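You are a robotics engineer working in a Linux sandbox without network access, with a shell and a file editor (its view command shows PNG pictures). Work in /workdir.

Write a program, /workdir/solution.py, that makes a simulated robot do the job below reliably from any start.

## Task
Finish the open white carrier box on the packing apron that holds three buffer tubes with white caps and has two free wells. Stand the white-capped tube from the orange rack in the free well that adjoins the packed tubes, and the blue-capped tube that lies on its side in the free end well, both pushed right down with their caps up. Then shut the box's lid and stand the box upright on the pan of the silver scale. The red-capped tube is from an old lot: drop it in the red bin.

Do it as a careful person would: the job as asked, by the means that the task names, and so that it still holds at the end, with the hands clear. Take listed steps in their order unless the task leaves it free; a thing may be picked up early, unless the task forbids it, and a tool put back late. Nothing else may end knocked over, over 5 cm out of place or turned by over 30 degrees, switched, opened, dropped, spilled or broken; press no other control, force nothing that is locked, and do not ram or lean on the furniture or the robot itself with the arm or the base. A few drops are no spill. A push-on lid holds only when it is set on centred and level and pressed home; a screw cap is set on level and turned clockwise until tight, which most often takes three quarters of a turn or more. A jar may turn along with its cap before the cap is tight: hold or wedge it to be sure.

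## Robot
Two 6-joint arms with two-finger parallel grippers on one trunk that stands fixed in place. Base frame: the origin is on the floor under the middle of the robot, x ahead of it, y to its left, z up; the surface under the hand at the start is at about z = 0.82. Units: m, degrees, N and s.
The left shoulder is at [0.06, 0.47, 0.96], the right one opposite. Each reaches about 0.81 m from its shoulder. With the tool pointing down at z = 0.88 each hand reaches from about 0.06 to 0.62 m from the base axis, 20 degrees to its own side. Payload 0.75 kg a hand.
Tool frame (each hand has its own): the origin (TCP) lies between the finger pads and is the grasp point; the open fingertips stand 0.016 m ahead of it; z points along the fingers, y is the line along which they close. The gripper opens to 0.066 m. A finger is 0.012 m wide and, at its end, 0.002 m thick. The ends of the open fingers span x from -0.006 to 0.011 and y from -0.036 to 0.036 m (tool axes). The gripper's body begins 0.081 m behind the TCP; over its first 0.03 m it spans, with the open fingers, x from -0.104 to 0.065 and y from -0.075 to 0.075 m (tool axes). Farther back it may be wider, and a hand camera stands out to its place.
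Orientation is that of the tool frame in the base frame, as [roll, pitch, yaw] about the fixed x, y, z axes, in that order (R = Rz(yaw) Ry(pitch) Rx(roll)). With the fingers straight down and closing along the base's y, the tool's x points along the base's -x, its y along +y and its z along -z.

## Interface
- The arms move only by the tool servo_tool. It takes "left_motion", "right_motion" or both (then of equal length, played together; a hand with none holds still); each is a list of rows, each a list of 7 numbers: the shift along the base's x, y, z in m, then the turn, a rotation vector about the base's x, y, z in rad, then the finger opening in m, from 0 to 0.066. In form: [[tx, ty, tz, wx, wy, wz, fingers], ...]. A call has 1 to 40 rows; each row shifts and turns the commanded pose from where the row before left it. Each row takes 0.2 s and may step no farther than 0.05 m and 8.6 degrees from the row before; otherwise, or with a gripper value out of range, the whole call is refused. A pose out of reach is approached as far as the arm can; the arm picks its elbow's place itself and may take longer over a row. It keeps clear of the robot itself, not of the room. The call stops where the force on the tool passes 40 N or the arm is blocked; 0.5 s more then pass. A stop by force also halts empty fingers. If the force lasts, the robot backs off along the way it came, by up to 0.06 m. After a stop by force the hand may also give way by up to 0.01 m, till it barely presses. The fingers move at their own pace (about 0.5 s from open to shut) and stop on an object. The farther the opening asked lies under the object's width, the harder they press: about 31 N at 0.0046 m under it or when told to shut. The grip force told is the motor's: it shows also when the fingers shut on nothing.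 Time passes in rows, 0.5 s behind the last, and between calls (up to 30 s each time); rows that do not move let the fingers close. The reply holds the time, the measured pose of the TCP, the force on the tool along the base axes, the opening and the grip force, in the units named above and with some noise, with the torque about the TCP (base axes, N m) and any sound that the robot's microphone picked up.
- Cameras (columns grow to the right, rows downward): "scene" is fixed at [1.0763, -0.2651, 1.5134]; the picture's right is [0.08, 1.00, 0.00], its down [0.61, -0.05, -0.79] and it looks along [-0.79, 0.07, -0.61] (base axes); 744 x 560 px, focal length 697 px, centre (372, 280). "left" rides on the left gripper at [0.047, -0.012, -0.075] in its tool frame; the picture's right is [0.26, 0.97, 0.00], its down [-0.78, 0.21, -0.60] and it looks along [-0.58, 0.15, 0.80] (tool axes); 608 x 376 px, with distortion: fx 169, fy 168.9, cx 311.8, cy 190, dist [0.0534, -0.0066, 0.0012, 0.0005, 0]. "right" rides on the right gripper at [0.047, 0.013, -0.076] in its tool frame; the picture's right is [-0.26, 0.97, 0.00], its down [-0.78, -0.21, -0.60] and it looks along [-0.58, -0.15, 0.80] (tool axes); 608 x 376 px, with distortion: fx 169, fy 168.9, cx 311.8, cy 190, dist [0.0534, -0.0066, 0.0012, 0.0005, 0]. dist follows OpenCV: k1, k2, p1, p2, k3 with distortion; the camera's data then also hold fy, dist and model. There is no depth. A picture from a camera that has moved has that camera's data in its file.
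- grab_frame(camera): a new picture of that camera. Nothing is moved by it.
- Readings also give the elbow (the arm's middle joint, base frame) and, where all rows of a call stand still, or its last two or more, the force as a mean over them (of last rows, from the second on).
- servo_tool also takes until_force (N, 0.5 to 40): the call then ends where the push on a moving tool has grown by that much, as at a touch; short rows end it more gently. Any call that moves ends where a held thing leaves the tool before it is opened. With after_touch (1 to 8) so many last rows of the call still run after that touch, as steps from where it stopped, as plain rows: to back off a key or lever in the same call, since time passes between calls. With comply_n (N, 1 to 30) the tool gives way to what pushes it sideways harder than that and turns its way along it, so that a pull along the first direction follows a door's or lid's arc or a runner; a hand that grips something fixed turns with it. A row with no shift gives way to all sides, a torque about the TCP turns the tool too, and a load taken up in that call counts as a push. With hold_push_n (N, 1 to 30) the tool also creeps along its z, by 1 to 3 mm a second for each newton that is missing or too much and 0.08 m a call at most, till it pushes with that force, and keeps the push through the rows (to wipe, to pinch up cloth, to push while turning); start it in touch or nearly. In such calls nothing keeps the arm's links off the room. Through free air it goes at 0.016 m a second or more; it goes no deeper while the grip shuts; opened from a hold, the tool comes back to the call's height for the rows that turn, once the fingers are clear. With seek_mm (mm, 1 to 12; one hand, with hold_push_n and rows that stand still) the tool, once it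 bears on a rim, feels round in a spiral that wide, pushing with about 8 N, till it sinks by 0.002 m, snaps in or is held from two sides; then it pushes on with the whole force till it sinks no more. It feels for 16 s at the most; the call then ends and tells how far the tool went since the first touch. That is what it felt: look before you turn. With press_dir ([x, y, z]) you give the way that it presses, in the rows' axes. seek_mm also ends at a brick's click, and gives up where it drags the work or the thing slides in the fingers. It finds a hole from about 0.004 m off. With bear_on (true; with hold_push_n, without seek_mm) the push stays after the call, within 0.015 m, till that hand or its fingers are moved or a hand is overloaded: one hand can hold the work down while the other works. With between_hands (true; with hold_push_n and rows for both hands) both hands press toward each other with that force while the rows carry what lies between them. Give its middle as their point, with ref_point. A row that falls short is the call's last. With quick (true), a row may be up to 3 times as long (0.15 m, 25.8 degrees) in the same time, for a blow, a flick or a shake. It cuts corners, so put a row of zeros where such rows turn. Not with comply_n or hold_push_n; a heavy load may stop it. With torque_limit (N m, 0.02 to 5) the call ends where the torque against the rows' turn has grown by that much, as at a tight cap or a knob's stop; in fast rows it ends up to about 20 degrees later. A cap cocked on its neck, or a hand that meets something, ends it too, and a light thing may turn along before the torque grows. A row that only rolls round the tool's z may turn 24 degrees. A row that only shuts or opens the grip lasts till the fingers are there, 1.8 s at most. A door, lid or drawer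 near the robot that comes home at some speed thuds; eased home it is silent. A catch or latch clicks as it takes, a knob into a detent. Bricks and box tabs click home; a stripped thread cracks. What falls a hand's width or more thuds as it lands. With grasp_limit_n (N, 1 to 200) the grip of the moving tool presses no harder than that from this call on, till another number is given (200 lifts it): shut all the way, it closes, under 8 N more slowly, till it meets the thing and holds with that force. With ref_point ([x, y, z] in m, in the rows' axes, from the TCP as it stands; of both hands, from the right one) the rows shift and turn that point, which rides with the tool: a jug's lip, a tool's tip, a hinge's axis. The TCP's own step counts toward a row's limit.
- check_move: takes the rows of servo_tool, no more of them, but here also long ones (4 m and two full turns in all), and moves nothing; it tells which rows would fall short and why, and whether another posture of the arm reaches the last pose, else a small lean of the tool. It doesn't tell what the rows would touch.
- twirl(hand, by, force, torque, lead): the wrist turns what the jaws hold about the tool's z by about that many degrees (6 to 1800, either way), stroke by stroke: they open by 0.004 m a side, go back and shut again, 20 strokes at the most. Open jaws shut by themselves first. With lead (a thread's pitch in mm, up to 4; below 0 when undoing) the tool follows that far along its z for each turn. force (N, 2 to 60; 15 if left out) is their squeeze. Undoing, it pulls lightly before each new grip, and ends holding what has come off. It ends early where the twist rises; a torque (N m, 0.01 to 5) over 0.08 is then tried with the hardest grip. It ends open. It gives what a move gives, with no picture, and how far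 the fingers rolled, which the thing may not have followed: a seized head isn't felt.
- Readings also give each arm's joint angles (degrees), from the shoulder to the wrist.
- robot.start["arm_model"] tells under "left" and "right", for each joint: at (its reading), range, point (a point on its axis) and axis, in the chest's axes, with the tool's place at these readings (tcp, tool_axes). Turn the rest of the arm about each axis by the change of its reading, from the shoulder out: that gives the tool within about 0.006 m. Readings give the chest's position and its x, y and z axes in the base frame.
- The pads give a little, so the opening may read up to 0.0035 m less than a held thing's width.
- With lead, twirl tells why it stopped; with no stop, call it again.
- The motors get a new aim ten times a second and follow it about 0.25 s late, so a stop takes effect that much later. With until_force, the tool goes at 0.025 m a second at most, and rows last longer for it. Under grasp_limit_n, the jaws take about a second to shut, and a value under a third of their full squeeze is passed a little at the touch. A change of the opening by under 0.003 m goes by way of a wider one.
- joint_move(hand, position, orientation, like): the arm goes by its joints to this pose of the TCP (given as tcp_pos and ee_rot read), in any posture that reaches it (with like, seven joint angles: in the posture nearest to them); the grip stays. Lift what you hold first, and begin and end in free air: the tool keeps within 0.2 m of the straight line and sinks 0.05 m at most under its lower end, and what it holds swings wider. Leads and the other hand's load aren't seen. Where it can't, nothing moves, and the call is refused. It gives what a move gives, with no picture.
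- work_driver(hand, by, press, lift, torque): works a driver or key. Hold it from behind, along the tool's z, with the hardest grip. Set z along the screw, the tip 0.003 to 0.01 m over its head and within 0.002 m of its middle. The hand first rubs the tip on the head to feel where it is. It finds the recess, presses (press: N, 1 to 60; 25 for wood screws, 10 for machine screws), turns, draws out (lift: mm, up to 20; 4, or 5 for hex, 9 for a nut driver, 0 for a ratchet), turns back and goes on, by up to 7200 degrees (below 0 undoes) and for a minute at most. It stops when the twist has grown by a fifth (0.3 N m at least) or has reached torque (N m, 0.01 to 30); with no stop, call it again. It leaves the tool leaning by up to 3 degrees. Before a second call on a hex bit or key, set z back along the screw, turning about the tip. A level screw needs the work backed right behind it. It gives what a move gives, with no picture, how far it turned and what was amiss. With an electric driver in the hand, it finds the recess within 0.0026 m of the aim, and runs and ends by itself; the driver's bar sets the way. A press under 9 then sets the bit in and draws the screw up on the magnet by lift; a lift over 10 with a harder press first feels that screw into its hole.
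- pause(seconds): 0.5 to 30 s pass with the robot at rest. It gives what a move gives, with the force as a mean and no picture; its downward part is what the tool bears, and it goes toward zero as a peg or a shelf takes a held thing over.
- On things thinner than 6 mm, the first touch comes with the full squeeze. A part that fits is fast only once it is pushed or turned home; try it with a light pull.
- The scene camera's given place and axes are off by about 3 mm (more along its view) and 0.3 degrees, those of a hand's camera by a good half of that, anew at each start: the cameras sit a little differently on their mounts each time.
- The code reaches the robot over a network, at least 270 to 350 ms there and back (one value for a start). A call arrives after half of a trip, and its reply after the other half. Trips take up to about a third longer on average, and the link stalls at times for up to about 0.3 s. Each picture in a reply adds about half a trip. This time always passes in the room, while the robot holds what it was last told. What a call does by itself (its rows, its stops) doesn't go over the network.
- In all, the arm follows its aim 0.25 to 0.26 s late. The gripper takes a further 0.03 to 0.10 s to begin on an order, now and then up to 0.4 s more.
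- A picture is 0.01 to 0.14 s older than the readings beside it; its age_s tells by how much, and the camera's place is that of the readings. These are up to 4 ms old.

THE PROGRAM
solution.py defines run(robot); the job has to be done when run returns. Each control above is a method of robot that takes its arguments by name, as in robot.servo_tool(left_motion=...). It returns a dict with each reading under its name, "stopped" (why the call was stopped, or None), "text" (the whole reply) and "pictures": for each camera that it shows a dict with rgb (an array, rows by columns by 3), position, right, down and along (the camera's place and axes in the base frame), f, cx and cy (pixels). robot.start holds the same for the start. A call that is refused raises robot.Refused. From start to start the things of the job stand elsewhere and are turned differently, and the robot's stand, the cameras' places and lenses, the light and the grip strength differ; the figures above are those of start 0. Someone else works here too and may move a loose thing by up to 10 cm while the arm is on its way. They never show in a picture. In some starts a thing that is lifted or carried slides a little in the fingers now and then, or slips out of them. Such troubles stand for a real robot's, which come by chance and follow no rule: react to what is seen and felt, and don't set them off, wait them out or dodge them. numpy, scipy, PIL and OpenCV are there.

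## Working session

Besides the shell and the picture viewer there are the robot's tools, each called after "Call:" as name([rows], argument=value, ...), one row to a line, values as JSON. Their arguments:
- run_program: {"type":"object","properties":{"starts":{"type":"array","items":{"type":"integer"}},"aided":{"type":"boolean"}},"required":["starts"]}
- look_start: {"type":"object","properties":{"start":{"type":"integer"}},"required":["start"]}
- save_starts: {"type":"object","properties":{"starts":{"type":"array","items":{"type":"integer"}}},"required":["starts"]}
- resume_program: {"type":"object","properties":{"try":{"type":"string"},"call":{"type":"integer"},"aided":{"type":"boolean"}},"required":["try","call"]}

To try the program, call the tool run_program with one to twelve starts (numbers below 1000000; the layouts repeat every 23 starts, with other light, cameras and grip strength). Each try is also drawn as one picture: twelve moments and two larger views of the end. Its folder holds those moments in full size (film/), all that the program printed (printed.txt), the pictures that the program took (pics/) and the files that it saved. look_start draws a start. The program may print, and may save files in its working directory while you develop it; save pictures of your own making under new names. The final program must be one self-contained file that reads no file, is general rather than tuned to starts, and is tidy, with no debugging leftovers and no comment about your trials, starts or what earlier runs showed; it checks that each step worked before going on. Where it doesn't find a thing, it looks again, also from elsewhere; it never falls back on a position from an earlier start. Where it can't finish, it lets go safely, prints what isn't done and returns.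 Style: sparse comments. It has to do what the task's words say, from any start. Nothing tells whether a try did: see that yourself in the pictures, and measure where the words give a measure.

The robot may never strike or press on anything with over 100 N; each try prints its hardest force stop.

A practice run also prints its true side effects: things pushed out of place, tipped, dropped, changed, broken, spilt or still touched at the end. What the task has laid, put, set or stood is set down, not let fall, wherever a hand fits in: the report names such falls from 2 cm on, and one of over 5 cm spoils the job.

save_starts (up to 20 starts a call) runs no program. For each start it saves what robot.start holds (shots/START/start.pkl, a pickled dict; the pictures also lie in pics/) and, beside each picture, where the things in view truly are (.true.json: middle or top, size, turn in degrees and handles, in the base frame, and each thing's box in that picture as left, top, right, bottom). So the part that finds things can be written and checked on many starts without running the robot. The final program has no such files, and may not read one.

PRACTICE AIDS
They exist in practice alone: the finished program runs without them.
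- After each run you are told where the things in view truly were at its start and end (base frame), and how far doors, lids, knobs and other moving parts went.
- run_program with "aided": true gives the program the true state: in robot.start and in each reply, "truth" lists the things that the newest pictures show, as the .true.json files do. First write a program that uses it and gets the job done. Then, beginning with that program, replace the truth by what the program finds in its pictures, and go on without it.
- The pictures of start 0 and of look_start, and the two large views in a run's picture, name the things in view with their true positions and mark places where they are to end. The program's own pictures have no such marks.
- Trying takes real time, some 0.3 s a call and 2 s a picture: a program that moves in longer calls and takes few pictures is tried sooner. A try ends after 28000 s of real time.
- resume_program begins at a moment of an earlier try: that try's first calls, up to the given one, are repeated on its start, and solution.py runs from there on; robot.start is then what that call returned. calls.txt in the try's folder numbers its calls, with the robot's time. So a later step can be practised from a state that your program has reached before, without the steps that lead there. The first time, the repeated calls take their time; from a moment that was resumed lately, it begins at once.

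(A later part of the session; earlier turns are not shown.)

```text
truly, parts that move: box lid turns from 0 (shut) to 115 (open) degrees: 120 at the start, 120 to 120 on the way, 120 at the end; check scale tare button slides from 0 (shut) to 2 (open) mm: -0 at the start, -0 to -0 on the way, -0 at the end; box lid turns from 0 (shut) to 115 (open) degrees: 120 at the start, 120 to 120 on the way, 120 at the end; index button slides from 0 (shut) to 4 (open) mm: -0 at the start, -0 to -0 on the way, -0 at the end; box lid turns from 0 (shut) to 115 (open) degrees: 120 at the start, -0 to 120.1 on the way, -0 at the end; print button slides from 0 (shut) to 4 (open) mm: -0 at the start, -0 to -0 on the way, -0 at the end; check button slides from 0 (shut) to 4 (open) mm: -0 at the start, -0 to -0 on the way, -0 at the end; reset button slides from 0 (shut) to 4 (open) mm: -0 at the start, -0 to -0 on the way, -0 at the end

start 172: the program ran to its end; ended at 416 s after 182 calls; force stops 0; side effects: none; picture: runs/055_start172/film.png
truly, at the start (base frame, m): packed small tube middle [0.636, -0.062, 0.846], turned -90.0 degrees; fourth well of the carrier box in dial pocket 3 top [0.4, 0.115, 0.822], turned -90.0 degrees; loose small tube middle [0.433, -0.023, 0.826], turned 0.0 degrees; last well of the carrier box in dial pocket 3 top [0.4, 0.1, 0.822], turned -90.0 degrees; box lid middle [0.417, 0.13, 0.883], turned to 120.0 degrees (shut 0.0, open 115.0); carrier box middle [0.4, 0.13, 0.845], turned -90.0 degrees; check scale pan top [0.368, -0.13, 0.838], turned -90.0 degrees; red-capped old-lot tube middle [0.53, -0.281, 0.83], turned -101.0 degrees; reject bin middle [0.363, -0.379, 0.855], turned -75.0 degrees; check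 scale tare button middle [0.292, -0.175, 0.839], slid to -0.0 (shut 0.0, open 0.002); check scale middle [0.35, -0.13, 0.829], turned -90.0 degrees; packed small tube middle [0.4, 0.13, 0.845], turned -16.0 degrees; packed small tube middle [0.4, 0.145, 0.845], turned -53.0 degrees; packed small tube middle [0.4, 0.16, 0.845], turned -90.0 degrees; box lid middle [0.567, 0.05, 0.889], turned to 120.0 degrees (shut 0.0, open 115.0); carrier box middle [0.55, 0.05, 0.851], turned -90.0 degrees
truly, at the end (base frame, m): fourth well of the carrier box in dial pocket 3 top [0.372, -0.147, 0.84], turned -80.0 degrees; last well of the carrier box in dial pocket 3 top [0.375, -0.162, 0.84], turned -80.0 degrees; box lid middle [0.367, -0.133, 0.889], turned to -0.0 degrees (shut 0.0, open 115.0); carrier box middle [0.369, -0.132, 0.863], turned -80.0 degrees; check scale pan top [0.368, -0.13, 0.838], turned -90.0 degrees; red-capped old-lot tube middle [0.361, -0.383, 0.83], turned 98.0 degrees; reject bin middle [0.363, -0.379, 0.855], turned -75.0 degrees; print button middle [0.513, -0.515, 0.9], slid to -0.0 (shut 0.0, open 0.004); check button middle [0.546, 0.448, 0.895], slid to -0.0 (shut 0.0, open 0.004); index button middle [0.546, 0.513, 0.895], slid to -0.0 (shut 0.0, open 0.004); reset button middle [0.546, 0.577, 0.895], slid to -0.0 (shut 0.0, open 0.004); emergency stop button middle [0.55, 0.641, 0.916], slid to 0.0 (shut 0.0, open 0.007); check scale tare button middle [0.292, -0.175, 0.839], slid to -0.0 (shut 0.0, open 0.002); printer lid middle [0.591, -0.485, 0.902], turned to -0.0 degrees (shut 0.0, open 105.0); label printer middle [0.551, -0.485, 0.857], turned -90.0 degrees
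truly, parts that move: box lid turns from 0 (shut) to 115 (open) degrees: 120 at the start, 120 to 120 on the way, 120 at the end; check scale tare button slides from 0 (shut) to 2 (open) mm: -0 at the start, -0 to -0 on the way, -0 at the end; box lid turns from 0 (shut) to 115 (open) degrees: 120 at the start, 120 to 120 on the way, 120 at the end; check button slides from 0 (shut) to 4 (open) mm: -0 at the start, -0 to -0 on the way, -0 at the end; top drawer slides from 0 (shut) to 340 (open) mm: 0 at the start, 0 to 0 on the way, 0 at the end; print button slides from 0 (shut) to 4 (open) mm: -0 at the start, -0 to -0 on the way, -0 at the end; box lid turns from 0 (shut) to 115 (open) degrees: 120 at the start, -0 to 120.1 on the way, -0 at the end; index button slides from 0 (shut) to 4 (open) mm: -0 at the start, -0 to -0 on the way, -0 at the end

start 173: the program ran to its end; ended at 407 s after 172 calls; force stops 0; side effects: none; picture: runs/055_start173/film.png
truly, at the start (base frame, m): packed small tube middle [0.636, -0.062, 0.846], turned -90.0 degrees; fourth well of the carrier box in dial pocket 3 top [0.4, 0.115, 0.822], turned -90.0 degrees; loose small tube middle [0.433, -0.023, 0.826], turned 0.0 degrees; last well of the carrier box in dial pocket 3 top [0.4, 0.1, 0.822], turned -90.0 degrees; box lid middle [0.417, 0.13, 0.883], turned to 120.0 degrees (shut 0.0, open 115.0); carrier box middle [0.4, 0.13, 0.845], turned -90.0 degrees; check scale pan top [0.368, -0.13, 0.838], turned -90.0 degrees; red-capped old-lot tube middle [0.53, -0.281, 0.83], turned -101.0 degrees; reject bin middle [0.33, -0.304, 0.855], turned 10.0 degrees; packed small tube middle [0.4, 0.13, 0.845], turned -16.0 degrees; packed small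 tube middle [0.4, 0.145, 0.845], turned -53.0 degrees; packed small tube middle [0.4, 0.16, 0.845], turned -90.0 degrees; shipping carton left flap middle [0.462, -0.919, 0.904], turned to 7.0 degrees (shut -90.0, open 60.0); print button middle [0.513, -0.515, 0.9], slid to -0.0 (shut 0.0, open 0.004); shipping carton front flap middle [0.414, -0.997, 0.909], turned to 6.0 degrees (shut -90.0, open 60.0); label printer plug middle [0.602, -0.678, 0.872], turned -90.0 degrees
truly, at the end (base frame, m): fourth well of the carrier box in dial pocket 3 top [0.371, -0.148, 0.84], turned -80.0 degrees; last well of the carrier box in dial pocket 3 top [0.373, -0.163, 0.84], turned -80.0 degrees; box lid middle [0.366, -0.134, 0.889], turned to -0.0 degrees (shut 0.0, open 115.0); carrier box middle [0.368, -0.133, 0.863], turned -80.0 degrees; check scale pan top [0.368, -0.13, 0.838], turned -90.0 degrees; red-capped old-lot tube middle [0.326, -0.294, 0.83], turned -169.0 degrees; reject bin middle [0.33, -0.304, 0.855], turned 10.0 degrees; print button middle [0.513, -0.515, 0.9], slid to -0.0 (shut 0.0, open 0.004); index button middle [0.546, 0.513, 0.895], slid to -0.0 (shut 0.0, open 0.004); check button middle [0.546, 0.448, 0.895], slid to -0.0 (shut 0.0, open 0.004); reset button middle [0.546, 0.577, 0.895], slid to -0.0 (shut 0.0, open 0.004); emergency stop button middle [0.55, 0.641, 0.916], slid to 0.0 (shut 0.0, open 0.007); check scale tare button middle [0.292, -0.175, 0.839], slid to -0.0 (shut 0.0, open 0.002); printer lid middle [0.591, -0.485, 0.902], turned to -0.0 degrees (shut 0.0, open 105.0); label printer middle [0.551, -0.485, 0.857], turned -90.0 degrees
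truly, parts that move: box lid turns from 0 (shut) to 115 (open) degrees: 120 at the start, -0 to 120 on the way, -0 at the end; shipping carton left flap turns from -90 (shut) to 60 (open) degrees: 7 at the start, 7 to 7 on the way, 7 at the end; print button slides from 0 (shut) to 4 (open) mm: -0 at the start, -0 to -0 on the way, -0 at the end; shipping carton front flap turns from -90 (shut) to 60 (open) degrees: 6 at the start, 6 to 6 on the way, 6 at the end; box lid turns from 0 (shut) to 115 (open) degrees: 120 at the start, 120 to 120 on the way, 120 at the end; box lid turns from 0 (shut) to 115 (open) degrees: 120 at the start, 120 to 120 on the way, 120 at the end; check scale tare button slides from 0 (shut) to 2 (open) mm: -0 at the start, -0 to -0 on the way, -0 at the end; top drawer slides from 0 (shut) to 340 (open) mm: 0 at the start, 0 to 0 on the way, 0 at the end

start 174: the program ran to its end; ended at 425 s after 174 calls; force stops 0; side effects: none; picture: runs/055_start174/film.png
truly, at the start (base frame, m): packed small tube middle [0.636, -0.112, 0.846], turned -90.0 degrees; fourth well of the carrier box in dial pocket 3 top [0.4, 0.065, 0.822], turned -90.0 degrees; loose small tube middle [0.433, -0.073, 0.826], turned 0.0 degrees; last well of the carrier box in dial pocket 3 top [0.4, 0.05, 0.822], turned -90.0 degrees; box lid middle [0.417, 0.08, 0.883], turned to 120.0 degrees (shut 0.0, open 115.0); carrier box middle [0.4, 0.08, 0.845], turned -90.0 degrees; check scale pan top [0.368, -0.18, 0.838], turned -90.0 degrees; red-capped old-lot tube middle [0.53, -0.331, 0.83], turned -101.0 degrees; reject bin middle [0.299, -0.353, 0.855], turned -76.0 degrees; check scale middle [0.35, -0.18, 0.829], turned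 -90.0 degrees; check scale tare button middle [0.292, -0.225, 0.839], slid to -0.0 (shut 0.0, open 0.002); packed small tube middle [0.4, 0.08, 0.845], turned -16.0 degrees; packed small tube middle [0.4, 0.095, 0.845], turned -53.0 degrees; packed small tube middle [0.4, 0.11, 0.845], turned -90.0 degrees; box lid middle [0.567, 0.0, 0.889], turned to 120.0 degrees (shut 0.0, open 115.0); carrier box middle [0.55, 0.0, 0.851], turned -90.0 degrees
truly, at the end (base frame, m): fourth well of the carrier box in dial pocket 3 top [0.371, -0.163, 0.84], turned 90.0 degrees; last well of the carrier box in dial pocket 3 top [0.371, -0.148, 0.84], turned 90.0 degrees; box lid middle [0.373, -0.178, 0.889], turned to -0.0 degrees (shut 0.0, open 115.0); carrier box middle [0.371, -0.178, 0.863], turned 90.0 degrees; check scale pan top [0.368, -0.18, 0.838], turned -90.0 degrees; red-capped old-lot tube middle [0.267, -0.329, 0.83], turned 104.0 degrees; reject bin middle [0.299, -0.353, 0.855], turned -76.0 degrees; print button middle [0.513, -0.565, 0.9], slid to -0.0 (shut 0.0, open 0.004); check scale tare button middle [0.292, -0.225, 0.839], slid to -0.0 (shut 0.0, open 0.002); emergency stop button middle [0.55, 0.591, 0.916], slid to 0.0 (shut 0.0, open 0.007); label printer middle [0.551, -0.535, 0.857], turned -90.0 degrees; printer lid middle [0.591, -0.535, 0.902], turned to -0.0 degrees (shut 0.0, open 105.0); check scale middle [0.35, -0.18, 0.829], turned -90.0 degrees
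truly, parts that move: box lid turns from 0 (shut) to 115 (open) degrees: 120 at the start, 120 to 120 on the way, 120 at the end; check scale tare button slides from 0 (shut) to 2 (open) mm: -0 at the start, -0 to -0 on the way, -0 at the end; box lid turns from 0 (shut) to 115 (open) degrees: 120 at the start, 120 to 120 on the way, 120 at the end; box lid turns from 0 (shut) to 115 (open) degrees: 120 at the start, -0 to 120.1 on the way, -0 at the end; print button slides from 0 (shut) to 4 (open) mm: -0 at the start, -0 to -0 on the way, -0 at the end; index button slides from 0 (shut) to 4 (open) mm: -0 at the start, -0 to -0 on the way, -0 at the end; reset button slides from 0 (shut) to 4 (open) mm: -0 at the start, -0 to -0 on the way, -0 at the end; emergency stop button slides from 0 (shut) to 7 (open) mm: 0 at the start, 0 to 0 on the way, 0 at the end

start 175: the program ran to its end; ended at 418 s after 177 calls; force stops 0; side effects: none; picture: runs/055_start175/film.png
truly, at the start (base frame, m): packed small tube middle [0.636, -0.162, 0.846], turned -90.0 degrees; fourth well of the carrier box in dial pocket 3 top [0.4, 0.015, 0.822], turned -90.0 degrees; loose small tube middle [0.433, -0.123, 0.826], turned 0.0 degrees; last well of the carrier box in dial pocket 3 top [0.4, 0.0, 0.822], turned -90.0 degrees; box lid middle [0.417, 0.03, 0.883], turned to 120.0 degrees (shut 0.0, open 115.0); carrier box middle [0.4, 0.03, 0.845], turned -90.0 degrees; check scale pan top [0.368, -0.23, 0.838], turned -90.0 degrees; red-capped old-lot tube middle [0.53, -0.381, 0.83], turned -101.0 degrees; reject bin middle [0.288, -0.538, 0.855], turned 138.0 degrees; packed small tube middle [0.4, 0.03, 0.845], turned -16.0 degrees;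 packed small tube middle [0.4, 0.045, 0.845], turned -53.0 degrees; check scale tare button middle [0.292, -0.275, 0.839], slid to -0.0 (shut 0.0, open 0.002); packed small tube middle [0.4, 0.06, 0.845], turned -90.0 degrees; check scale middle [0.35, -0.23, 0.829], turned -90.0 degrees; steel tray middle [0.535, -0.385, 0.828], turned -95.0 degrees; box lid middle [0.567, -0.05, 0.889], turned to 120.0 degrees (shut 0.0, open 115.0)
truly, at the end (base frame, m): fourth well of the carrier box in dial pocket 3 top [0.369, -0.245, 0.84], turned -90.0 degrees; last well of the carrier box in dial pocket 3 top [0.369, -0.26, 0.84], turned -90.0 degrees; box lid middle [0.367, -0.23, 0.889], turned to -0.0 degrees (shut 0.0, open 115.0); carrier box middle [0.369, -0.23, 0.863], turned -90.0 degrees; check scale pan top [0.368, -0.23, 0.838], turned -90.0 degrees; red-capped old-lot tube middle [0.279, -0.548, 0.83], turned -40.0 degrees; reject bin middle [0.288, -0.538, 0.855], turned 138.0 degrees; check scale tare button middle [0.292, -0.275, 0.839], slid to -0.0 (shut 0.0, open 0.002); print button middle [0.513, -0.615, 0.9], slid to -0.0 (shut 0.0, open 0.004); emergency stop button middle [0.55, 0.541, 0.916], slid to 0.0 (shut 0.0, open 0.007); reset button middle [0.546, 0.477, 0.895], slid to -0.0 (shut 0.0, open 0.004); check scale middle [0.35, -0.23, 0.829], turned -90.0 degrees; printer lid middle [0.591, -0.585, 0.902], turned to -0.0 degrees (shut 0.0, open 105.0); label printer middle [0.551, -0.585, 0.857], turned -90.0 degrees; steel tray middle [0.538, -0.376, 0.828], turned -95.0 degrees
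truly, parts that move: box lid turns from 0 (shut) to 115 (open) degrees: 120 at the start, 120 to 120.1 on the way, 120.1 at the end; check scale tare button slides from 0 (shut) to 2 (open) mm: -0 at the start, -0 to -0 on the way, -0 at the end; box lid turns from 0 (shut) to 115 (open) degrees: 120 at the start, 120 to 120 on the way, 120 at the end; box lid turns from 0 (shut) to 115 (open) degrees: 120 at the start, -0 to 120 on the way, -0 at the end; emergency stop button slides from 0 (shut) to 7 (open) mm: 0 at the start, 0 to 0 on the way, 0 at the end; print button slides from 0 (shut) to 4 (open) mm: -0 at the start, -0 to -0 on the way, -0 at the end; reset button slides from 0 (shut) to 4 (open) mm: -0 at the start, -0 to -0 on the way, -0 at the end; check button slides from 0 (shut) to 4 (open) mm: -0 at the start, -0 to -0 on the way, -0 at the end

start 365: the program ran to its end; ended at 420 s after 188 calls; force stops 0; side effects: none; picture: runs/055_start365/film.png
truly, at the start (base frame, m): packed small tube middle [0.636, 0.138, 0.846], turned -90.0 degrees; fourth well of the carrier box in dial pocket 3 top [0.4, 0.315, 0.822], turned -90.0 degrees; loose small tube middle [0.433, 0.177, 0.826], turned 0.0 degrees; last well of the carrier box in dial pocket 3 top [0.4, 0.3, 0.822], turned -90.0 degrees; box lid middle [0.417, 0.33, 0.883], turned to 120.0 degrees (shut 0.0, open 115.0); carrier box middle [0.4, 0.33, 0.845], turned -90.0 degrees; check scale pan top [0.368, 0.07, 0.838], turned -90.0 degrees; red-capped old-lot tube middle [0.53, -0.081, 0.83], turned -101.0 degrees; reject bin middle [0.303, -0.179, 0.855], turned 35.0 degrees; check scale tare button middle [0.292, 0.025, 0.839], slid to -0.0 (shut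 0.0, open 0.002); check scale middle [0.35, 0.07, 0.829], turned -90.0 degrees; packed small tube middle [0.4, 0.33, 0.845], turned -16.0 degrees; packed small tube middle [0.4, 0.345, 0.845], turned -53.0 degrees; packed small tube middle [0.4, 0.36, 0.845], turned -90.0 degrees; steel tray middle [0.535, -0.085, 0.828], turned -95.0 degrees; box lid middle [0.567, 0.25, 0.889], turned to 120.0 degrees (shut 0.0, open 115.0)
truly, at the end (base frame, m): fourth well of the carrier box in dial pocket 3 top [0.367, 0.084, 0.84], turned 90.0 degrees; box lid middle [0.369, 0.069, 0.889], turned to -0.0 degrees (shut 0.0, open 115.0); carrier box middle [0.367, 0.069, 0.863], turned 90.0 degrees; check scale pan top [0.368, 0.07, 0.838], turned -90.0 degrees; red-capped old-lot tube middle [0.288, -0.157, 0.83], turned 33.0 degrees; reject bin middle [0.303, -0.179, 0.855], turned 35.0 degrees; shipping carton front flap middle [0.415, -0.797, 0.909], turned to 6.0 degrees (shut -90.0, open 60.0); check button middle [0.546, 0.649, 0.895], slid to -0.0 (shut 0.0, open 0.004); label printer cord middle [0.546, -0.422, 0.831]; label printer plug middle [0.602, -0.477, 0.872], turned -90.0 degrees
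truly, parts that move: box lid turns from 0 (shut) to 115 (open) degrees: 120 at the start, 120 to 120 on the way, 120 at the end; check scale tare button slides from 0 (shut) to 2 (open) mm: -0 at the start, -0 to -0 on the way, -0 at the end; box lid turns from 0 (shut) to 115 (open) degrees: 120 at the start, 120 to 120 on the way, 120 at the end; box lid turns from 0 (shut) to 115 (open) degrees: 120 at the start, -0 to 120 on the way, -0 at the end; check button slides from 0 (shut) to 4 (open) mm: -0 at the start, -0 to -0 on the way, -0 at the end; top drawer slides from 0 (shut) to 340 (open) mm: 0 at the start, 0 to 0 on the way, 0 at the end; box lid turns from 0 (shut) to 115 (open) degrees: 120 at the start, 120 to 120 on the way, 120 at the end; box lid turns from 0 (shut) to 115 (open) degrees: 120 at the start, 120 to 120 on the way, 120 at the end
```

```bash
cd /workdir; ls; ls runs | tail -15; cat runs/055_start169/notes.txt | tail -60; ls runs/055_start169 runs/055_start169/tr runs/055_start169/hunt
```

```text
build.sh
exp0.py
exp1.py
exp2.py
exp3.py
exp4.py
exp_bump.py
exp_drop.py
exp_fold.py
exp_ins.py
exp_near.py
exp_pack.py
exp_res.py
exp_tangle.py
parts
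pics
runs
shots
solution.py
start0
t.py
t10.py
t11.py
t12.py
t13.py
t14.py
t15.py
t16.py
t17.py
t18.py
t19.py
t2.py
t20.py
t21.py
t3.py
t4.py
t5.py
t6.py
t7.py
t8.py
t9.py
tools
v
054_start164
054_start166
054_start342
055_start164
055_start165
055_start167
055_start168
055_start169
055_start170
055_start171
055_start172
055_start173
055_start174
055_start175
055_start365
    route r 0 0.022 [0.065 0.062]
HUNT 179 r box 0.39 (0.464 -0.065 91) | 0.38 (0.458 -0.043 -89) | 0.33 (0.435 -0.026 178) | 0.31 (0.448 -0.065 91)
PLAN look there 0.20 ['right', '', 0.01]
    route r 0 0.035 [0.079 0.08 ]
  see 181 r rack 0.51/0.51 n133 [-0.5 0.3 0.4 -0.1 -0.0 0.0]  
HUNT 181 r box 0.42 (0.530 0.124 147) | 0.34 (0.563 0.136 -33) | 0.32 (0.558 0.127 147) | 0.29 (0.475 -0.077 179)
PLAN look there 0.50 ['left', '', 0.07]
    route r 0 0.052 [0.083 0.095]
    route l 0 0.019 [0.095 0.059]
  see 184 l rack 0.46/0.46 n133 [0.8 -0.4 0.0 -0.2 0.1 -0.1]  
HUNT 184 l box 0.15 (0.505 0.087 64) | 0.15 (0.566 0.157 168) | 0.14 (0.568 0.157 -154) | 0.13 (0.514 0.165 114)
PLAN look there 1203807023.22 ['left', '', 0.07]
PLAN look there 0.50 ['left', '', 0.01]
    route l 0 0.055 [0.081 0.095]
  see 186 l rack 0.39/0.38 n134 [1.6 -2.4 -1.9 -0.2 -0.0 -0.2]  REJECT
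HUNT 186 l box 0.61 (0.403 0.067 180) | 0.49 (0.402 0.068 -0) | 0.39 (0.398 0.075 -179) | 0.36 (0.378 0.087 128)
PLAN look there 0.53 ['left', '', 0.01]
    route l 0 0.055 [0.095 0.095]
  see 188 l rack 0.23/0.23 n109 [0.8 -2.5 -2.3 -0.1 0.1 -0.2]  REJECT
HUNT 188 l box 0.23 (0.492 0.147 31) | 0.20 (0.493 0.144 -149) | 0.14 (0.571 0.079 78) | 0.12 (0.570 0.074 -138)
PLAN look there 0.26 ['right', '', 0.01]
    route l 0 0.055 [0.095 0.095]
    route r 0 0.044 [0.095 0.084]
HUNT 191 r box 0.35 (0.370 -0.076 -90) | 0.35 (0.387 -0.077 -89) | 0.34 (0.405 -0.076 -91) | 0.31 (0.359 -0.076 -89)
PLAN look there 0.39 ['right', '', 0.07]
    route r 0 0.020 [0.088 0.06 ]
  see 193 r rack 0.45/0.45 n103 [-2.6 0.7 1.4 0.1 0.1 0.3]  
HUNT 193 r box 0.33 (0.356 -0.127 87) | 0.31 (0.420 -0.076 -86) | 0.31 (0.406 -0.055 -177) | 0.31 (0.376 -0.128 86)
PLAN look there 1.06 ['right', '', 0.01]
    route r 0 0.001 [0.062 0.083]
  see 195 r rack 0.50/0.50 n134 [-0.3 -1.3 -1.9 -0.2 -0.2 0.2]  
HUNT 195 r box 
TROUBLE Missing('the box is nowhere to be seen') 195
FAILED the box is nowhere to be seen
STEP drop the red-capped tube in the bin 195 551.4
    route r 0 0.053 [0.084 0.095]
  see 197 s rack 0.64/0.64 n134 [-0.2 -0.1 -0.1 0.0 -0.3 0.3]  
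  see 197 s scale 0.71/0.70 n128 [0.4 -0.2 -0.1 0.4 0.0 -0.2]  
HUNT 197 s red-capped tube 0.82 (0.547 -0.340 -17) | 0.43 (0.548 -0.340 -176) | 0.36 (0.548 -0.341 138) | 0.34 (0.547 -0.340 17)
PLAN look there 0.61 ['right', '', 0.07]
    route r 0 0.021 [0.095 0.061]
HUNT 199 r red-capped tube 0.27 (0.542 -0.342 -18) | -0.02 (0.542 -0.342 168) | -0.02 (0.541 -0.341 138) | -0.03 (0.549 -0.337 65)
  see 199 r red 0.55/0.55 n85 [-1.0 0.0 0.1 0.0 0.0 0.0]  
PLAN take the red-capped tube 0.06 ['right', 'h0 l0', '', '', 0.03]
    route r 0 0.011 [0.041 0.051]
  see 201 r red 0.48/0.48 n88 [0.1 0.2 -0.1 -0.1 0.0 0.0]  
  see 203 r red 0.56/0.56 n88 [0.5 -0.3 0.0 0.1 0.1 -0.0]  
  see 205 r red 0.59/0.59 n88 [0.2 0.1 -0.1 0.1 0.1 -0.0]  
    miss r [0.4 -0.7 5.3] 
    miss r [0.0 -0.2 0.9] 
gripped 0.0091 [-14.5 0.9 11.9]
  see 210 r red 0.52/0.51 n26 [-0.3 -0.0 0.9 -0.1 1.4 0.0]  
held [-15.2 -0.0 11.6] 89.56619692886973
PLAN reach the bin 0.06 ['']
    route r 0 0.004 [0.029 0.023]
  see 213 s bin 0.71/0.71 n66 [0.3 -0.0 0.4 0.2 0.0 0.0]  
PLAN reach the bin 0.06 ['']
  see 217 r bin 0.72/0.71 n32 [0.3 -1.5 0.4 -0.4 -0.1 0.5]  
IN BIN 247 4480 0.9475446428571429 0.68072224
    route r 0 0.033 [0.05  0.095]
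runs/055_start169:
calls.txt
film
film.png
hunt
hunts.pkl
log.pkl
notes.txt
pics
printed.txt
seen.pkl
solution.py
tr

runs/055_start169/hunt:
000_003_s_rack.jpg
000_005_s_bin.jpg
000_007_s_scale.jpg
003_008_l_scale.jpg
005_010_s_scale.jpg
007_011_l_scale.jpg
010_013_r_scale.jpg
010_015_s_sparebox.jpg
012_018_r_box.jpg
015_019_l_box.jpg
073_105_s_blue.jpg
075_107_r_blue.jpg
155_174_r_box.jpg
157_175_r_box.jpg
159_176_r_box.jpg
161_178_r_box.jpg
164_180_l_box.jpg
166_182_l_box.jpg
168_184_l_box.jpg
170_186_l_box.jpg
172_188_l_box.jpg
175_190_r_box.jpg
177_192_r_box.jpg
179_193_r_box.jpg
181_195_r_box.jpg
184_197_l_box.jpg
186_199_l_box.jpg
188_201_l_box.jpg
191_202_r_box.jpg
193_204_r_box.jpg
195_206_r_box.jpg
197_209_s_red.jpg
199_210_r_red.jpg

runs/055_start169/tr:
000_001_l_left.jpg
000_002_r_right.jpg
000_004_s_rack.jpg
000_006_s_bin.jpg
005_009_s_rack.jpg
010_012_r_rack.jpg
010_014_r_scale.jpg
010_016_s_sparebox.jpg
012_017_r_scale.jpg
015_020_l_box.jpg
018_021_r_rack.jpg
018_022_r_white.jpg
020_023_r_rack.jpg
020_024_r_white.jpg
022_025_r_rack.jpg
022_026_r_white.jpg
024_027_r_rack.jpg
024_028_r_white.jpg
028_029_r_rack.jpg
028_030_r_white.jpg
030_031_r_box.jpg
030_032_r_box.jpg
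030_033_r_box.jpg
030_034_r_white.jpg
032_035_r_box.jpg
032_036_r_box.jpg
032_037_r_box.jpg
032_038_r_white.jpg
034_039_l_rack.jpg
034_040_l_box.jpg
037_041_l_box.jpg
037_042_r_box.jpg
037_043_l_box.jpg
037_044_r_box.jpg
037_045_r_box.jpg
037_046_l_box.jpg
037_047_l_white.jpg
037_048_r_white.jpg
037_049_l_white.jpg
037_050_r_white.jpg
037_051_r_white.jpg
037_052_l_white.jpg
040_053_l_box.jpg
040_054_r_box.jpg
040_055_l_box.jpg
040_056_r_box.jpg
040_057_r_box.jpg
040_058_l_box.jpg
040_059_l_white.jpg
040_060_r_white.jpg
043_061_l_box.jpg
043_062_r_box.jpg
043_063_l_box.jpg
043_064_r_box.jpg
043_065_r_box.jpg
043_066_l_box.jpg
043_067_l_white.jpg
043_068_r_white.jpg
050_069_l_box.jpg
050_070_r_box.jpg
050_071_l_box.jpg
050_072_r_box.jpg
050_073_r_box.jpg
050_074_l_box.jpg
050_075_l_white.jpg
050_076_r_white.jpg
054_077_l_box.jpg
054_078_r_box.jpg
054_079_l_box.jpg
054_080_r_box.jpg
054_081_r_box.jpg
054_082_l_box.jpg
054_083_l_white.jpg
054_084_r_white.jpg
060_085_l_box.jpg
060_086_r_box.jpg
060_087_l_box.jpg
060_088_r_box.jpg
060_089_r_box.jpg
060_090_l_box.jpg
060_091_l_white.jpg
060_092_r_white.jpg
065_093_l_box.jpg
065_094_r_box.jpg
065_095_l_box.jpg
065_096_r_box.jpg
065_097_r_box.jpg
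065_098_l_box.jpg
065_099_l_white.jpg
065_100_r_white.jpg
071_101_l_box.jpg
073_102_s_rack.jpg
073_103_s_scale.jpg
073_104_s_box.jpg
075_106_r_rack.jpg
075_108_r_blue.jpg
077_109_r_blue.jpg
079_110_r_blue.jpg
081_111_r_blue.jpg
086_112_r_blue.jpg
088_113_r_box.jpg
088_114_r_box.jpg
088_115_r_box.jpg
088_116_r_blue.jpg
090_117_r_box.jpg
090_118_r_box.jpg
090_119_r_box.jpg
090_120_r_blue.jpg
092_121_l_box.jpg
095_122_l_box.jpg
095_123_r_box.jpg
095_124_l_box.jpg
095_125_r_box.jpg
095_126_r_box.jpg
095_127_l_box.jpg
095_128_l_blue.jpg
095_129_r_blue.jpg
095_130_l_blue.jpg
095_131_r_blue.jpg
095_132_r_blue.jpg
095_133_l_blue.jpg
098_134_l_box.jpg
098_135_r_box.jpg
098_136_l_box.jpg
098_137_r_box.jpg
098_138_r_box.jpg
098_139_l_box.jpg
098_140_l_blue.jpg
098_141_r_blue.jpg
101_142_l_box.jpg
101_143_r_box.jpg
101_144_l_box.jpg
101_145_r_box.jpg
101_146_r_box.jpg
101_147_l_box.jpg
101_148_l_blue.jpg
101_149_r_blue.jpg
108_150_l_box.jpg
108_151_r_box.jpg
108_152_l_box.jpg
108_153_r_box.jpg
108_154_r_box.jpg
108_155_l_box.jpg
108_156_l_blue.jpg
108_157_r_blue.jpg
113_158_l_box.jpg
113_159_r_box.jpg
113_160_l_box.jpg
113_161_r_box.jpg
113_162_r_box.jpg
113_163_l_box.jpg
113_164_l_blue.jpg
113_165_r_blue.jpg
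120_166_l_box.jpg
122_167_l_box.jpg
124_168_l_box.jpg
126_169_l_box.jpg
142_170_l_box.jpg
144_171_l_box.jpg
150_172_l_box.jpg
153_173_r_box.jpg
161_177_r_scale.jpg
164_179_l_rack.jpg
166_181_l_rack.jpg
168_183_l_rack.jpg
170_185_l_rack.jpg
172_187_l_rack.jpg
175_189_r_scale.jpg
177_191_r_rack.jpg
181_194_r_rack.jpg
184_196_l_rack.jpg
186_198_l_rack.jpg
188_200_l_rack.jpg
193_203_r_rack.jpg
195_205_r_rack.jpg
197_207_s_rack.jpg
197_208_s_scale.jpg
199_211_r_red.jpg
201_212_r_red.jpg
203_213_r_red.jpg
205_214_r_red.jpg
210_215_r_red.jpg
213_216_s_bin.jpg
217_217_r_bin.jpg
```

```bash
cd /workdir; wc -l parts/*; cat parts/f_find.py
```

```text
  119 parts/a_geom.py
   97 parts/b_view.py
  227 parts/b_zfit.py
  205 parts/b_zshapes.py
  266 parts/c_arm.py
  105 parts/d_world.py
  192 parts/e_rig.py
  251 parts/f_find.py
  481 parts/g_job.py
 1943 total


# ---------------------------------------------------------------- finding things

UPRIGHT, LYING = Pose(BENCH * Z), Pose((BENCH + CAP_R) * Z, tool_axes(0, 92))
# How a thing rests and how well its level is known; a spot on it, the cue (channel, size, contrast) that marks the
# spot and the radius at which the cue has faded; from how far and how steeply to look; the merit that proves a find.
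Sign = namedtuple("Sign", "rest level spot cue radius far steep proof")
SIGNS = {RACK: Sign(UPRIGHT, 0.2 * MM, RACK_TOP * Z, (ORANGE, 151, 0.3), None, 0.19, 88, 0.33),
         SCALE: Sign(UPRIGHT, 0.2 * MM, np.array([-58, -45, 20]) * MM, (GREY, 25, -0.25), 0.0155, 0.24, 88, 0.4),
         BIN: Sign(UPRIGHT, 0.2 * MM, 0.035 * Z, (RED, 201, 0.4), None, 0.26, 88, 0.34),
         BOX: Sign(UPRIGHT, 0.2 * MM, 0.049 * Z, (GREY, 25, 0.2), None, 0.16, 88, 0.38),
         SPARE: Sign(UPRIGHT.shifted(0.006 * Z), 0.5 * MM, FEET[3], (GREY, 61, -0.5), None, 0.2, 88, 0.34),
         WHITE_TUBE: Sign(LYING, 0.3 * MM, 0 * Z, None, None, 0.15, 88, 0.42),
         BLUE_TUBE: Sign(LYING, 0.3 * MM, 0 * Z, (BLUE, 25, 0.12), 0.018, 0.15, 88, 0.36),
         RED_TUBE: Sign(LYING.shifted(0.002 * Z), 2 * MM, 0 * Z, (RED, 25, 0.16), 0.018, 0.15, 88, 0.26)}
SHUT_BOX = Sign(UPRIGHT, 0.2 * MM, 0.025 * Z, None, None, 0.16, 40, 0.42)
APRON = np.array([[0.235, -0.62], [0.72, 0.62]])
LOOKOUTS = [np.array([x, y, BENCH]) for x in (0.35, 0.55) for y in (0, 0.22, -0.22, 0.42, -0.42)]


def standing(shift, yaw):
    """Covariance of a thing that stands on the bench."""
    return spread([shift, shift, 0.2 * MM], [0.15, 0.15, yaw])


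class Scout(Rig):
    def __init__(self, robot):
        super().__init__(robot)
        self.packed, self.last = 3, {}

    def sign(self, name):
        return SHUT_BOX if name == BOX and self.lid <= 45 else SIGNS[name]

    def bare_shape(self, name):
        if name in CAPS:
            return tube_shape(CAPS[name])
        return {BOX: box_shape(min(self.packed, 4), self.lid), SPARE: spare_shape, RACK: rack_shape,
                SCALE: scale_shape, BIN: bin_shape}[name]

    def shape(self, name):
        """A thing's shape, less what the box, the packed caps or the rack hide of a tube."""
        if name not in CAPS:
            return self.bare_shape(name)
        outline, plates, sunk = tube_shape(CAPS[name], self.world.pose(name).R[2, 2] > 0.8), [], None
        if self.world.knows(BOX):
            box = self.world.between(BOX, name)[0]
            caps = (np.array([-CAP_R, BOX_Y, 0.047]), 2 * CAP_R * X, (0.5 * MM - self.packed * PITCH - 0.002) * Y)
            plates = [(box @ corner, box.R @ u, box.R @ v) for corner, u, v in box_plates(self.lid) + [caps]]
        if self.world.knows(RACK):
            tube = self.world.between(name, RACK)[0]
            sunk = tube if (np.abs(tube.p[:2]) < (RACK_X, RACK_Y)).all() else None

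        def shape(eye):
            rows = clear_of_plates(outline(eye), eye, plates)
            return rows[(sunk @ rows[:, :3])[:, 2] > RACK_TOP] if sunk else rows

        return shape

    def in_sight(self, view, name, share=0.6):
        pose, view.pose = self.world.pose(name), self.world.pose(view.camera)
        rows = self.shape(name)(pose.inv @ view.pose.p)
        return len(in_picture(view, pose, rows)[0]) > share * len(rows)

    def see(self, view, name, least=0.39, wider=()):
        return self.observe(view, name, self.shape(name), least, wider)

    def see_together(self, views, name, loose, gain=0.04):
        """Learns from views that must agree, by a gain in merit, that a thing has moved; gives their merits."""
        before, outcomes = self.world.saved(), []
        for moved, order in ((0, views), (1, views), (1, views[::-1])):
            self.world.restore(before)
            self.world.blur(name, moved * loose)
            merits = {view: self.see(view, name) for view in order}
            outcomes.append((sum(merits.values()) - gain * moved, merits, self.world.saved()))
        _, merits, after = max(outcomes, key=lambda outcome: outcome[0])
        note('  together', name, np.round([o[0] for o in outcomes], 2))
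        self.world.restore(after)
        return [merits[view] for view in views]

    def survey(self, source, but=None, picture=None):
        """Takes a picture and learns from the larger things in it where the camera truly is."""
        view = self.look(source, picture)
        for name in (RACK, SCALE, BOX):
            if name != but and self.world.knows(name) and self.in_sight(view, name):
                self.see(view, name)
        view.pose = self.world.pose(view.camera)
        return view

    def eyeing(self, arm, target, far, head, dip, roll=0):
        """The tool's pose that shows a target just clear of the fingertips."""
        camera, sight = self.world.value[arm.camera].p, about(Z, head) @ about(Y, dip) @ X
        R = tool_axes(head, 98 - dip, roll)
        return holding(aligning(R @ unit([-0.16, -10 * camera[1], 1]), sight) @ R, target - far * sight, camera)

    def peer(self, target, far, but=None, depth=np.inf, opening=OPEN, steep=88, facing=0):
        """Looks down on a place with the hand that gets there best; with a loaded one only if it must."""
        options = []
        for arm in self.arms.values():
            swing, distance = wrap(heading(target - arm.chain.shoulder) - facing), self.surroundings(arm, depth=depth)
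            width, burden = (None, 5) if arm.load else (opening, 0)
            for share, dip in product((0, 0.25, 0.5, 1), (88, 75, 62, 50, 35)):
                goal = self.eyeing(arm, target, far, facing + share * swing, dip)
                cost = ((steep - dip) / 30) ** 2 + (share * swing / steep) ** 2 + norm(goal.p - arm.tool.p) + burden
                options.append((cost + self.cost(arm, goal, distance, self.tips(arm, width), 0.02), arm, goal, width))
        arm, goal, width = cheapest(options, "look there")
        self.park(self.other(arm))
        self.travel(arm, goal, width)
        return self.survey(arm.side, but)

    def lookouts(self, name, last, scene):
        """Views that may show a thing: the scene camera's, then the hands', beginning where the thing was last."""
        if name != BOX:
            if scene:
                yield scene
            self.park_both()
            yield self.survey("scene")
        targets = LOOKOUTS if last is None else sorted([last, *LOOKOUTS], key=lambda target: norm(target - last))
        for target in targets[:2 if name == SPARE else None]:
            with suppress(Unreachable):
                yield self.peer(target, 0.28, depth=np.inf if target is last else NEAR_SIDE, opening=0.01,
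                                steep=self.sign(name).steep)

    def candidates(self, view, name, near=None, within=0.05):
        """Fits of a thing on the apron, best first: where its cue shows, and with or without it right at a place."""
        sign, free = self.sign(name), view.free.copy()
        for other in (RACK, BIN, BOX, SPARE) + (SCALE,) * (name == SPARE):
            if self.world.knows(other):
                corners = self.world.pose(other) @ np.vstack([block_points(*block) for block in BLOCKS[other]])
                if (view.pose.inv @ corners)[:, 2].min() > 0.02:
                    cover(free, view.project(corners), 0, 4)
        rows, columns = 2 * np.array(np.nonzero(free[::2, ::2]))
        pixels = np.c_[columns, rows].astype(float)
        places = view.onto(pixels, (sign.rest @ sign.spot)[2])
        keep = ((places[:, :2] > APRON[0]) & (places[:, :2] < APRON[1])).all(1)
        keep &= np.linalg.norm(places - view.pose.p, axis=1) < view.f[0] / 350
        if sign.cue:
            keep &= view.patches(*sign.cue)[rows, columns]
        if sign.radius and keep.any():
            channel, _, contrast = sign.cue
            keep[keep] = view.contrast(places[keep], sign.radius, channel, np.sign(contrast)) > 0.7 * abs(contrast)
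        if near is not None:
            apart = np.linalg.norm(places[:, :2] - near[:2], axis=1)
            keep = (keep & (apart < within)) | (apart < 0.012)
        fits = hunt(view, self.bare_shape(name), sign.rest, sign.spot, pixels[keep], self.world.doubt(view.camera))
        for found in fits:
            found.merit += self.further_merit(view, name, found.pose)
        HUNT(self, view, name, sorted(fits, key=lambda found: -found.merit))
        return sorted(fits, key=lambda found: -found.merit)

    def further_merit(self, view, name, pose):
        """What else speaks for a find: the box's three caps, the spare box's white in its black fixture,
        a cap's colour, that a white tube's edges end with it."""
        def values(channel, points):
            return sample(view.channels[channel], view.project(pose @ points))

        def score(shape, at):
            return fit(shape, [view], at, spread(0.4 * MM, 0.5), reaches=(2, 1.5)).score

        if name == BOX and self.lid > 45:
            return 0.4 * (score(lambda eye: np.vstack(cap_rings(3)), pose) - 0.6)
        if name == SPARE:
            card = segment((0, -0.03, 0.03), (0, 0.03, 0.03))[:, :3] + BOX_X * X * np.sign((pose.inv @ view.pose.p)[0])
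            return 0.4 * min(np.median(values(GREY, card)) - np.median(values(GREY, FEET)) - 0.6, 0.15)
        if name not in CAPS:
            return 0.0
        line = np.outer(np.arange(-0.052, 0.013, 0.002), Z)
        red = (name != RED_TUBE) * 1.5 * np.clip(np.sort(values(RED, line))[-2] - 0.08, 0, 0.2)
        if name != WHITE_TUBE:
            own = view.contrast(pose @ np.outer((-0.002, 0, 0.002), Z), 0.018, CAPS[name], rank=6).min()
            return min(1.5 * (own - 0.15), 0.15) - red
        if self.world.knows(BLUE_TUBE) and norm(pose @ (TIP / 2) - self.world.pose(BLUE_TUBE) @ (TIP / 2)) < 0.02:
            return -1.0
        beyond = max(score(tube_shape(), pose.shifted(way * pose.R[:, 2])) for way in (-0.05, 0.05))
        return -red - max(beyond - 0.27, 0)

    def adopt(self, view, name, found):
        """Puts a thing into the world where a hunt found it."""
        sign, axis = SIGNS[name], 2 if name in CAPS else 0
        R = about(Z, heading(found.pose.R[:, axis]) - heading(sign.rest.R[:, axis])) @ sign.rest.R
        pose = Pose((*found.pose.p[:2], sign.rest.p[2]), R)
        self.world.put(name, pose, level_spread(pose, [0.03, 0.03, sign.level], [0.2, 0.2, 10]))
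        self.observe(view, name, self.shape(name), -1, begin=found.pose)

    def find(self, name, scene=None):
        """Hunts for a thing in one view after another, and has a close look at what may be it."""
        sign, last, doubted = self.sign(name), self.last.get(name), []
        for view in self.lookouts(name, last, scene):
            for found in self.candidates(view, name, None if sign.cue else last, 0.17)[:2]:
                spot = found.pose @ sign.spot
                again = any(norm(spot - other) < 0.025 for other in doubted)
                if found.merit > sign.proof + (0.1 if name in (RACK, SCALE, BIN, SPARE) else 0.2 if again else np.inf):
                    return self.adopt(view, name, found)
                if again or found.merit < 0.7 * sign.proof:
                    continue
                doubted.append(spot)
                trusted = name in (RACK, RED_TUBE) or (last is not None and norm(spot - last) < 0.14)
                with suppress(Unreachable):
                    close = self.peer(found.pose @ np.mean(BLOCKS[name][0], 0), sign.far,
                                      depth=np.inf if trusted else NEAR_SIDE, steep=sign.steep)
                    for better in self.candidates(close, name, spot)[:1]:
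                        if better.merit > sign.proof:
                            return self.adopt(close, name, better)
        raise Missing(f"the {name} is nowhere to be seen")

    def find_in_rack(self, name):
        """Looks for the hole from which a pale tube stands out."""
        view = self.peer(self.world.pose(RACK) @ (0.03 * Z), 0.19, RACK)
        if not self.see(view, RACK, 0.36, [standing(0.01, 6)]):
            raise Lost(RACK)
        view.pose, rack = self.world.pose(view.camera), self.world.pose(RACK)
        over_holes = RACK_HOLES[:, None] + np.outer((0, 0.004, 0.008, 0.014), Z)
        tint = sample(view.channels[ORANGE], view.project(rack @ over_holes))
        pale = (np.median(tint) - tint.max(1)) / np.median(tint)
        note('holes', pale.round(2), np.median(tint))
        if pale.max() > 0.3:
            place = Pose(RACK_HOLES[pale.argmax()] * (1, 1, 0) + 0.003 * Z - TIP)
            self.world.put(name, place, spread([0.7 * MM, 0.7 * MM, 0.3 * MM], [1, 1, 0.1]), RACK)
            self.see(view, name, 0.3)
        else:
            self.last[name] = rack.p

    def lose(self, name):
        """Forgets where a thing is, but for where to begin looking."""
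        place = np.r_[self.world.pose(name).p[:2], BENCH]
        self.world.forget(name)
        if name == RACK and self.world.parent.get(WHITE_TUBE) == RACK:
            self.world.forget(WHITE_TUBE)
        self.last[name] = place
        if name == WHITE_TUBE and norm(place - self.world.pose(RACK).p) < 0.1:
            del self.last[name]

    def need(self, *names):
        for name in names:
            if name == WHITE_TUBE and not self.world.knows(name) and name not in self.last:
                self.need(RACK)
                self.find_in_rack(name)
            if name == WHITE_TUBE and not self.world.knows(name):
                with suppress(Missing):
                    self.need(BLUE_TUBE)  # in glare it would pass for the white one
            if not self.world.knows(name):
                self.find(name)

    def look_round(self):
        pictures = self.robot.start["pictures"]
        for arm in self.arms.values():
            self.calibrate(arm, self.look(arm.side, pictures[arm.side]))
        scene = self.look("scene", pictures["scene"])
        for name in (RACK, BIN, SCALE, SPARE, BOX):
            with suppress(Failed):
                self.find(name, scene)
```

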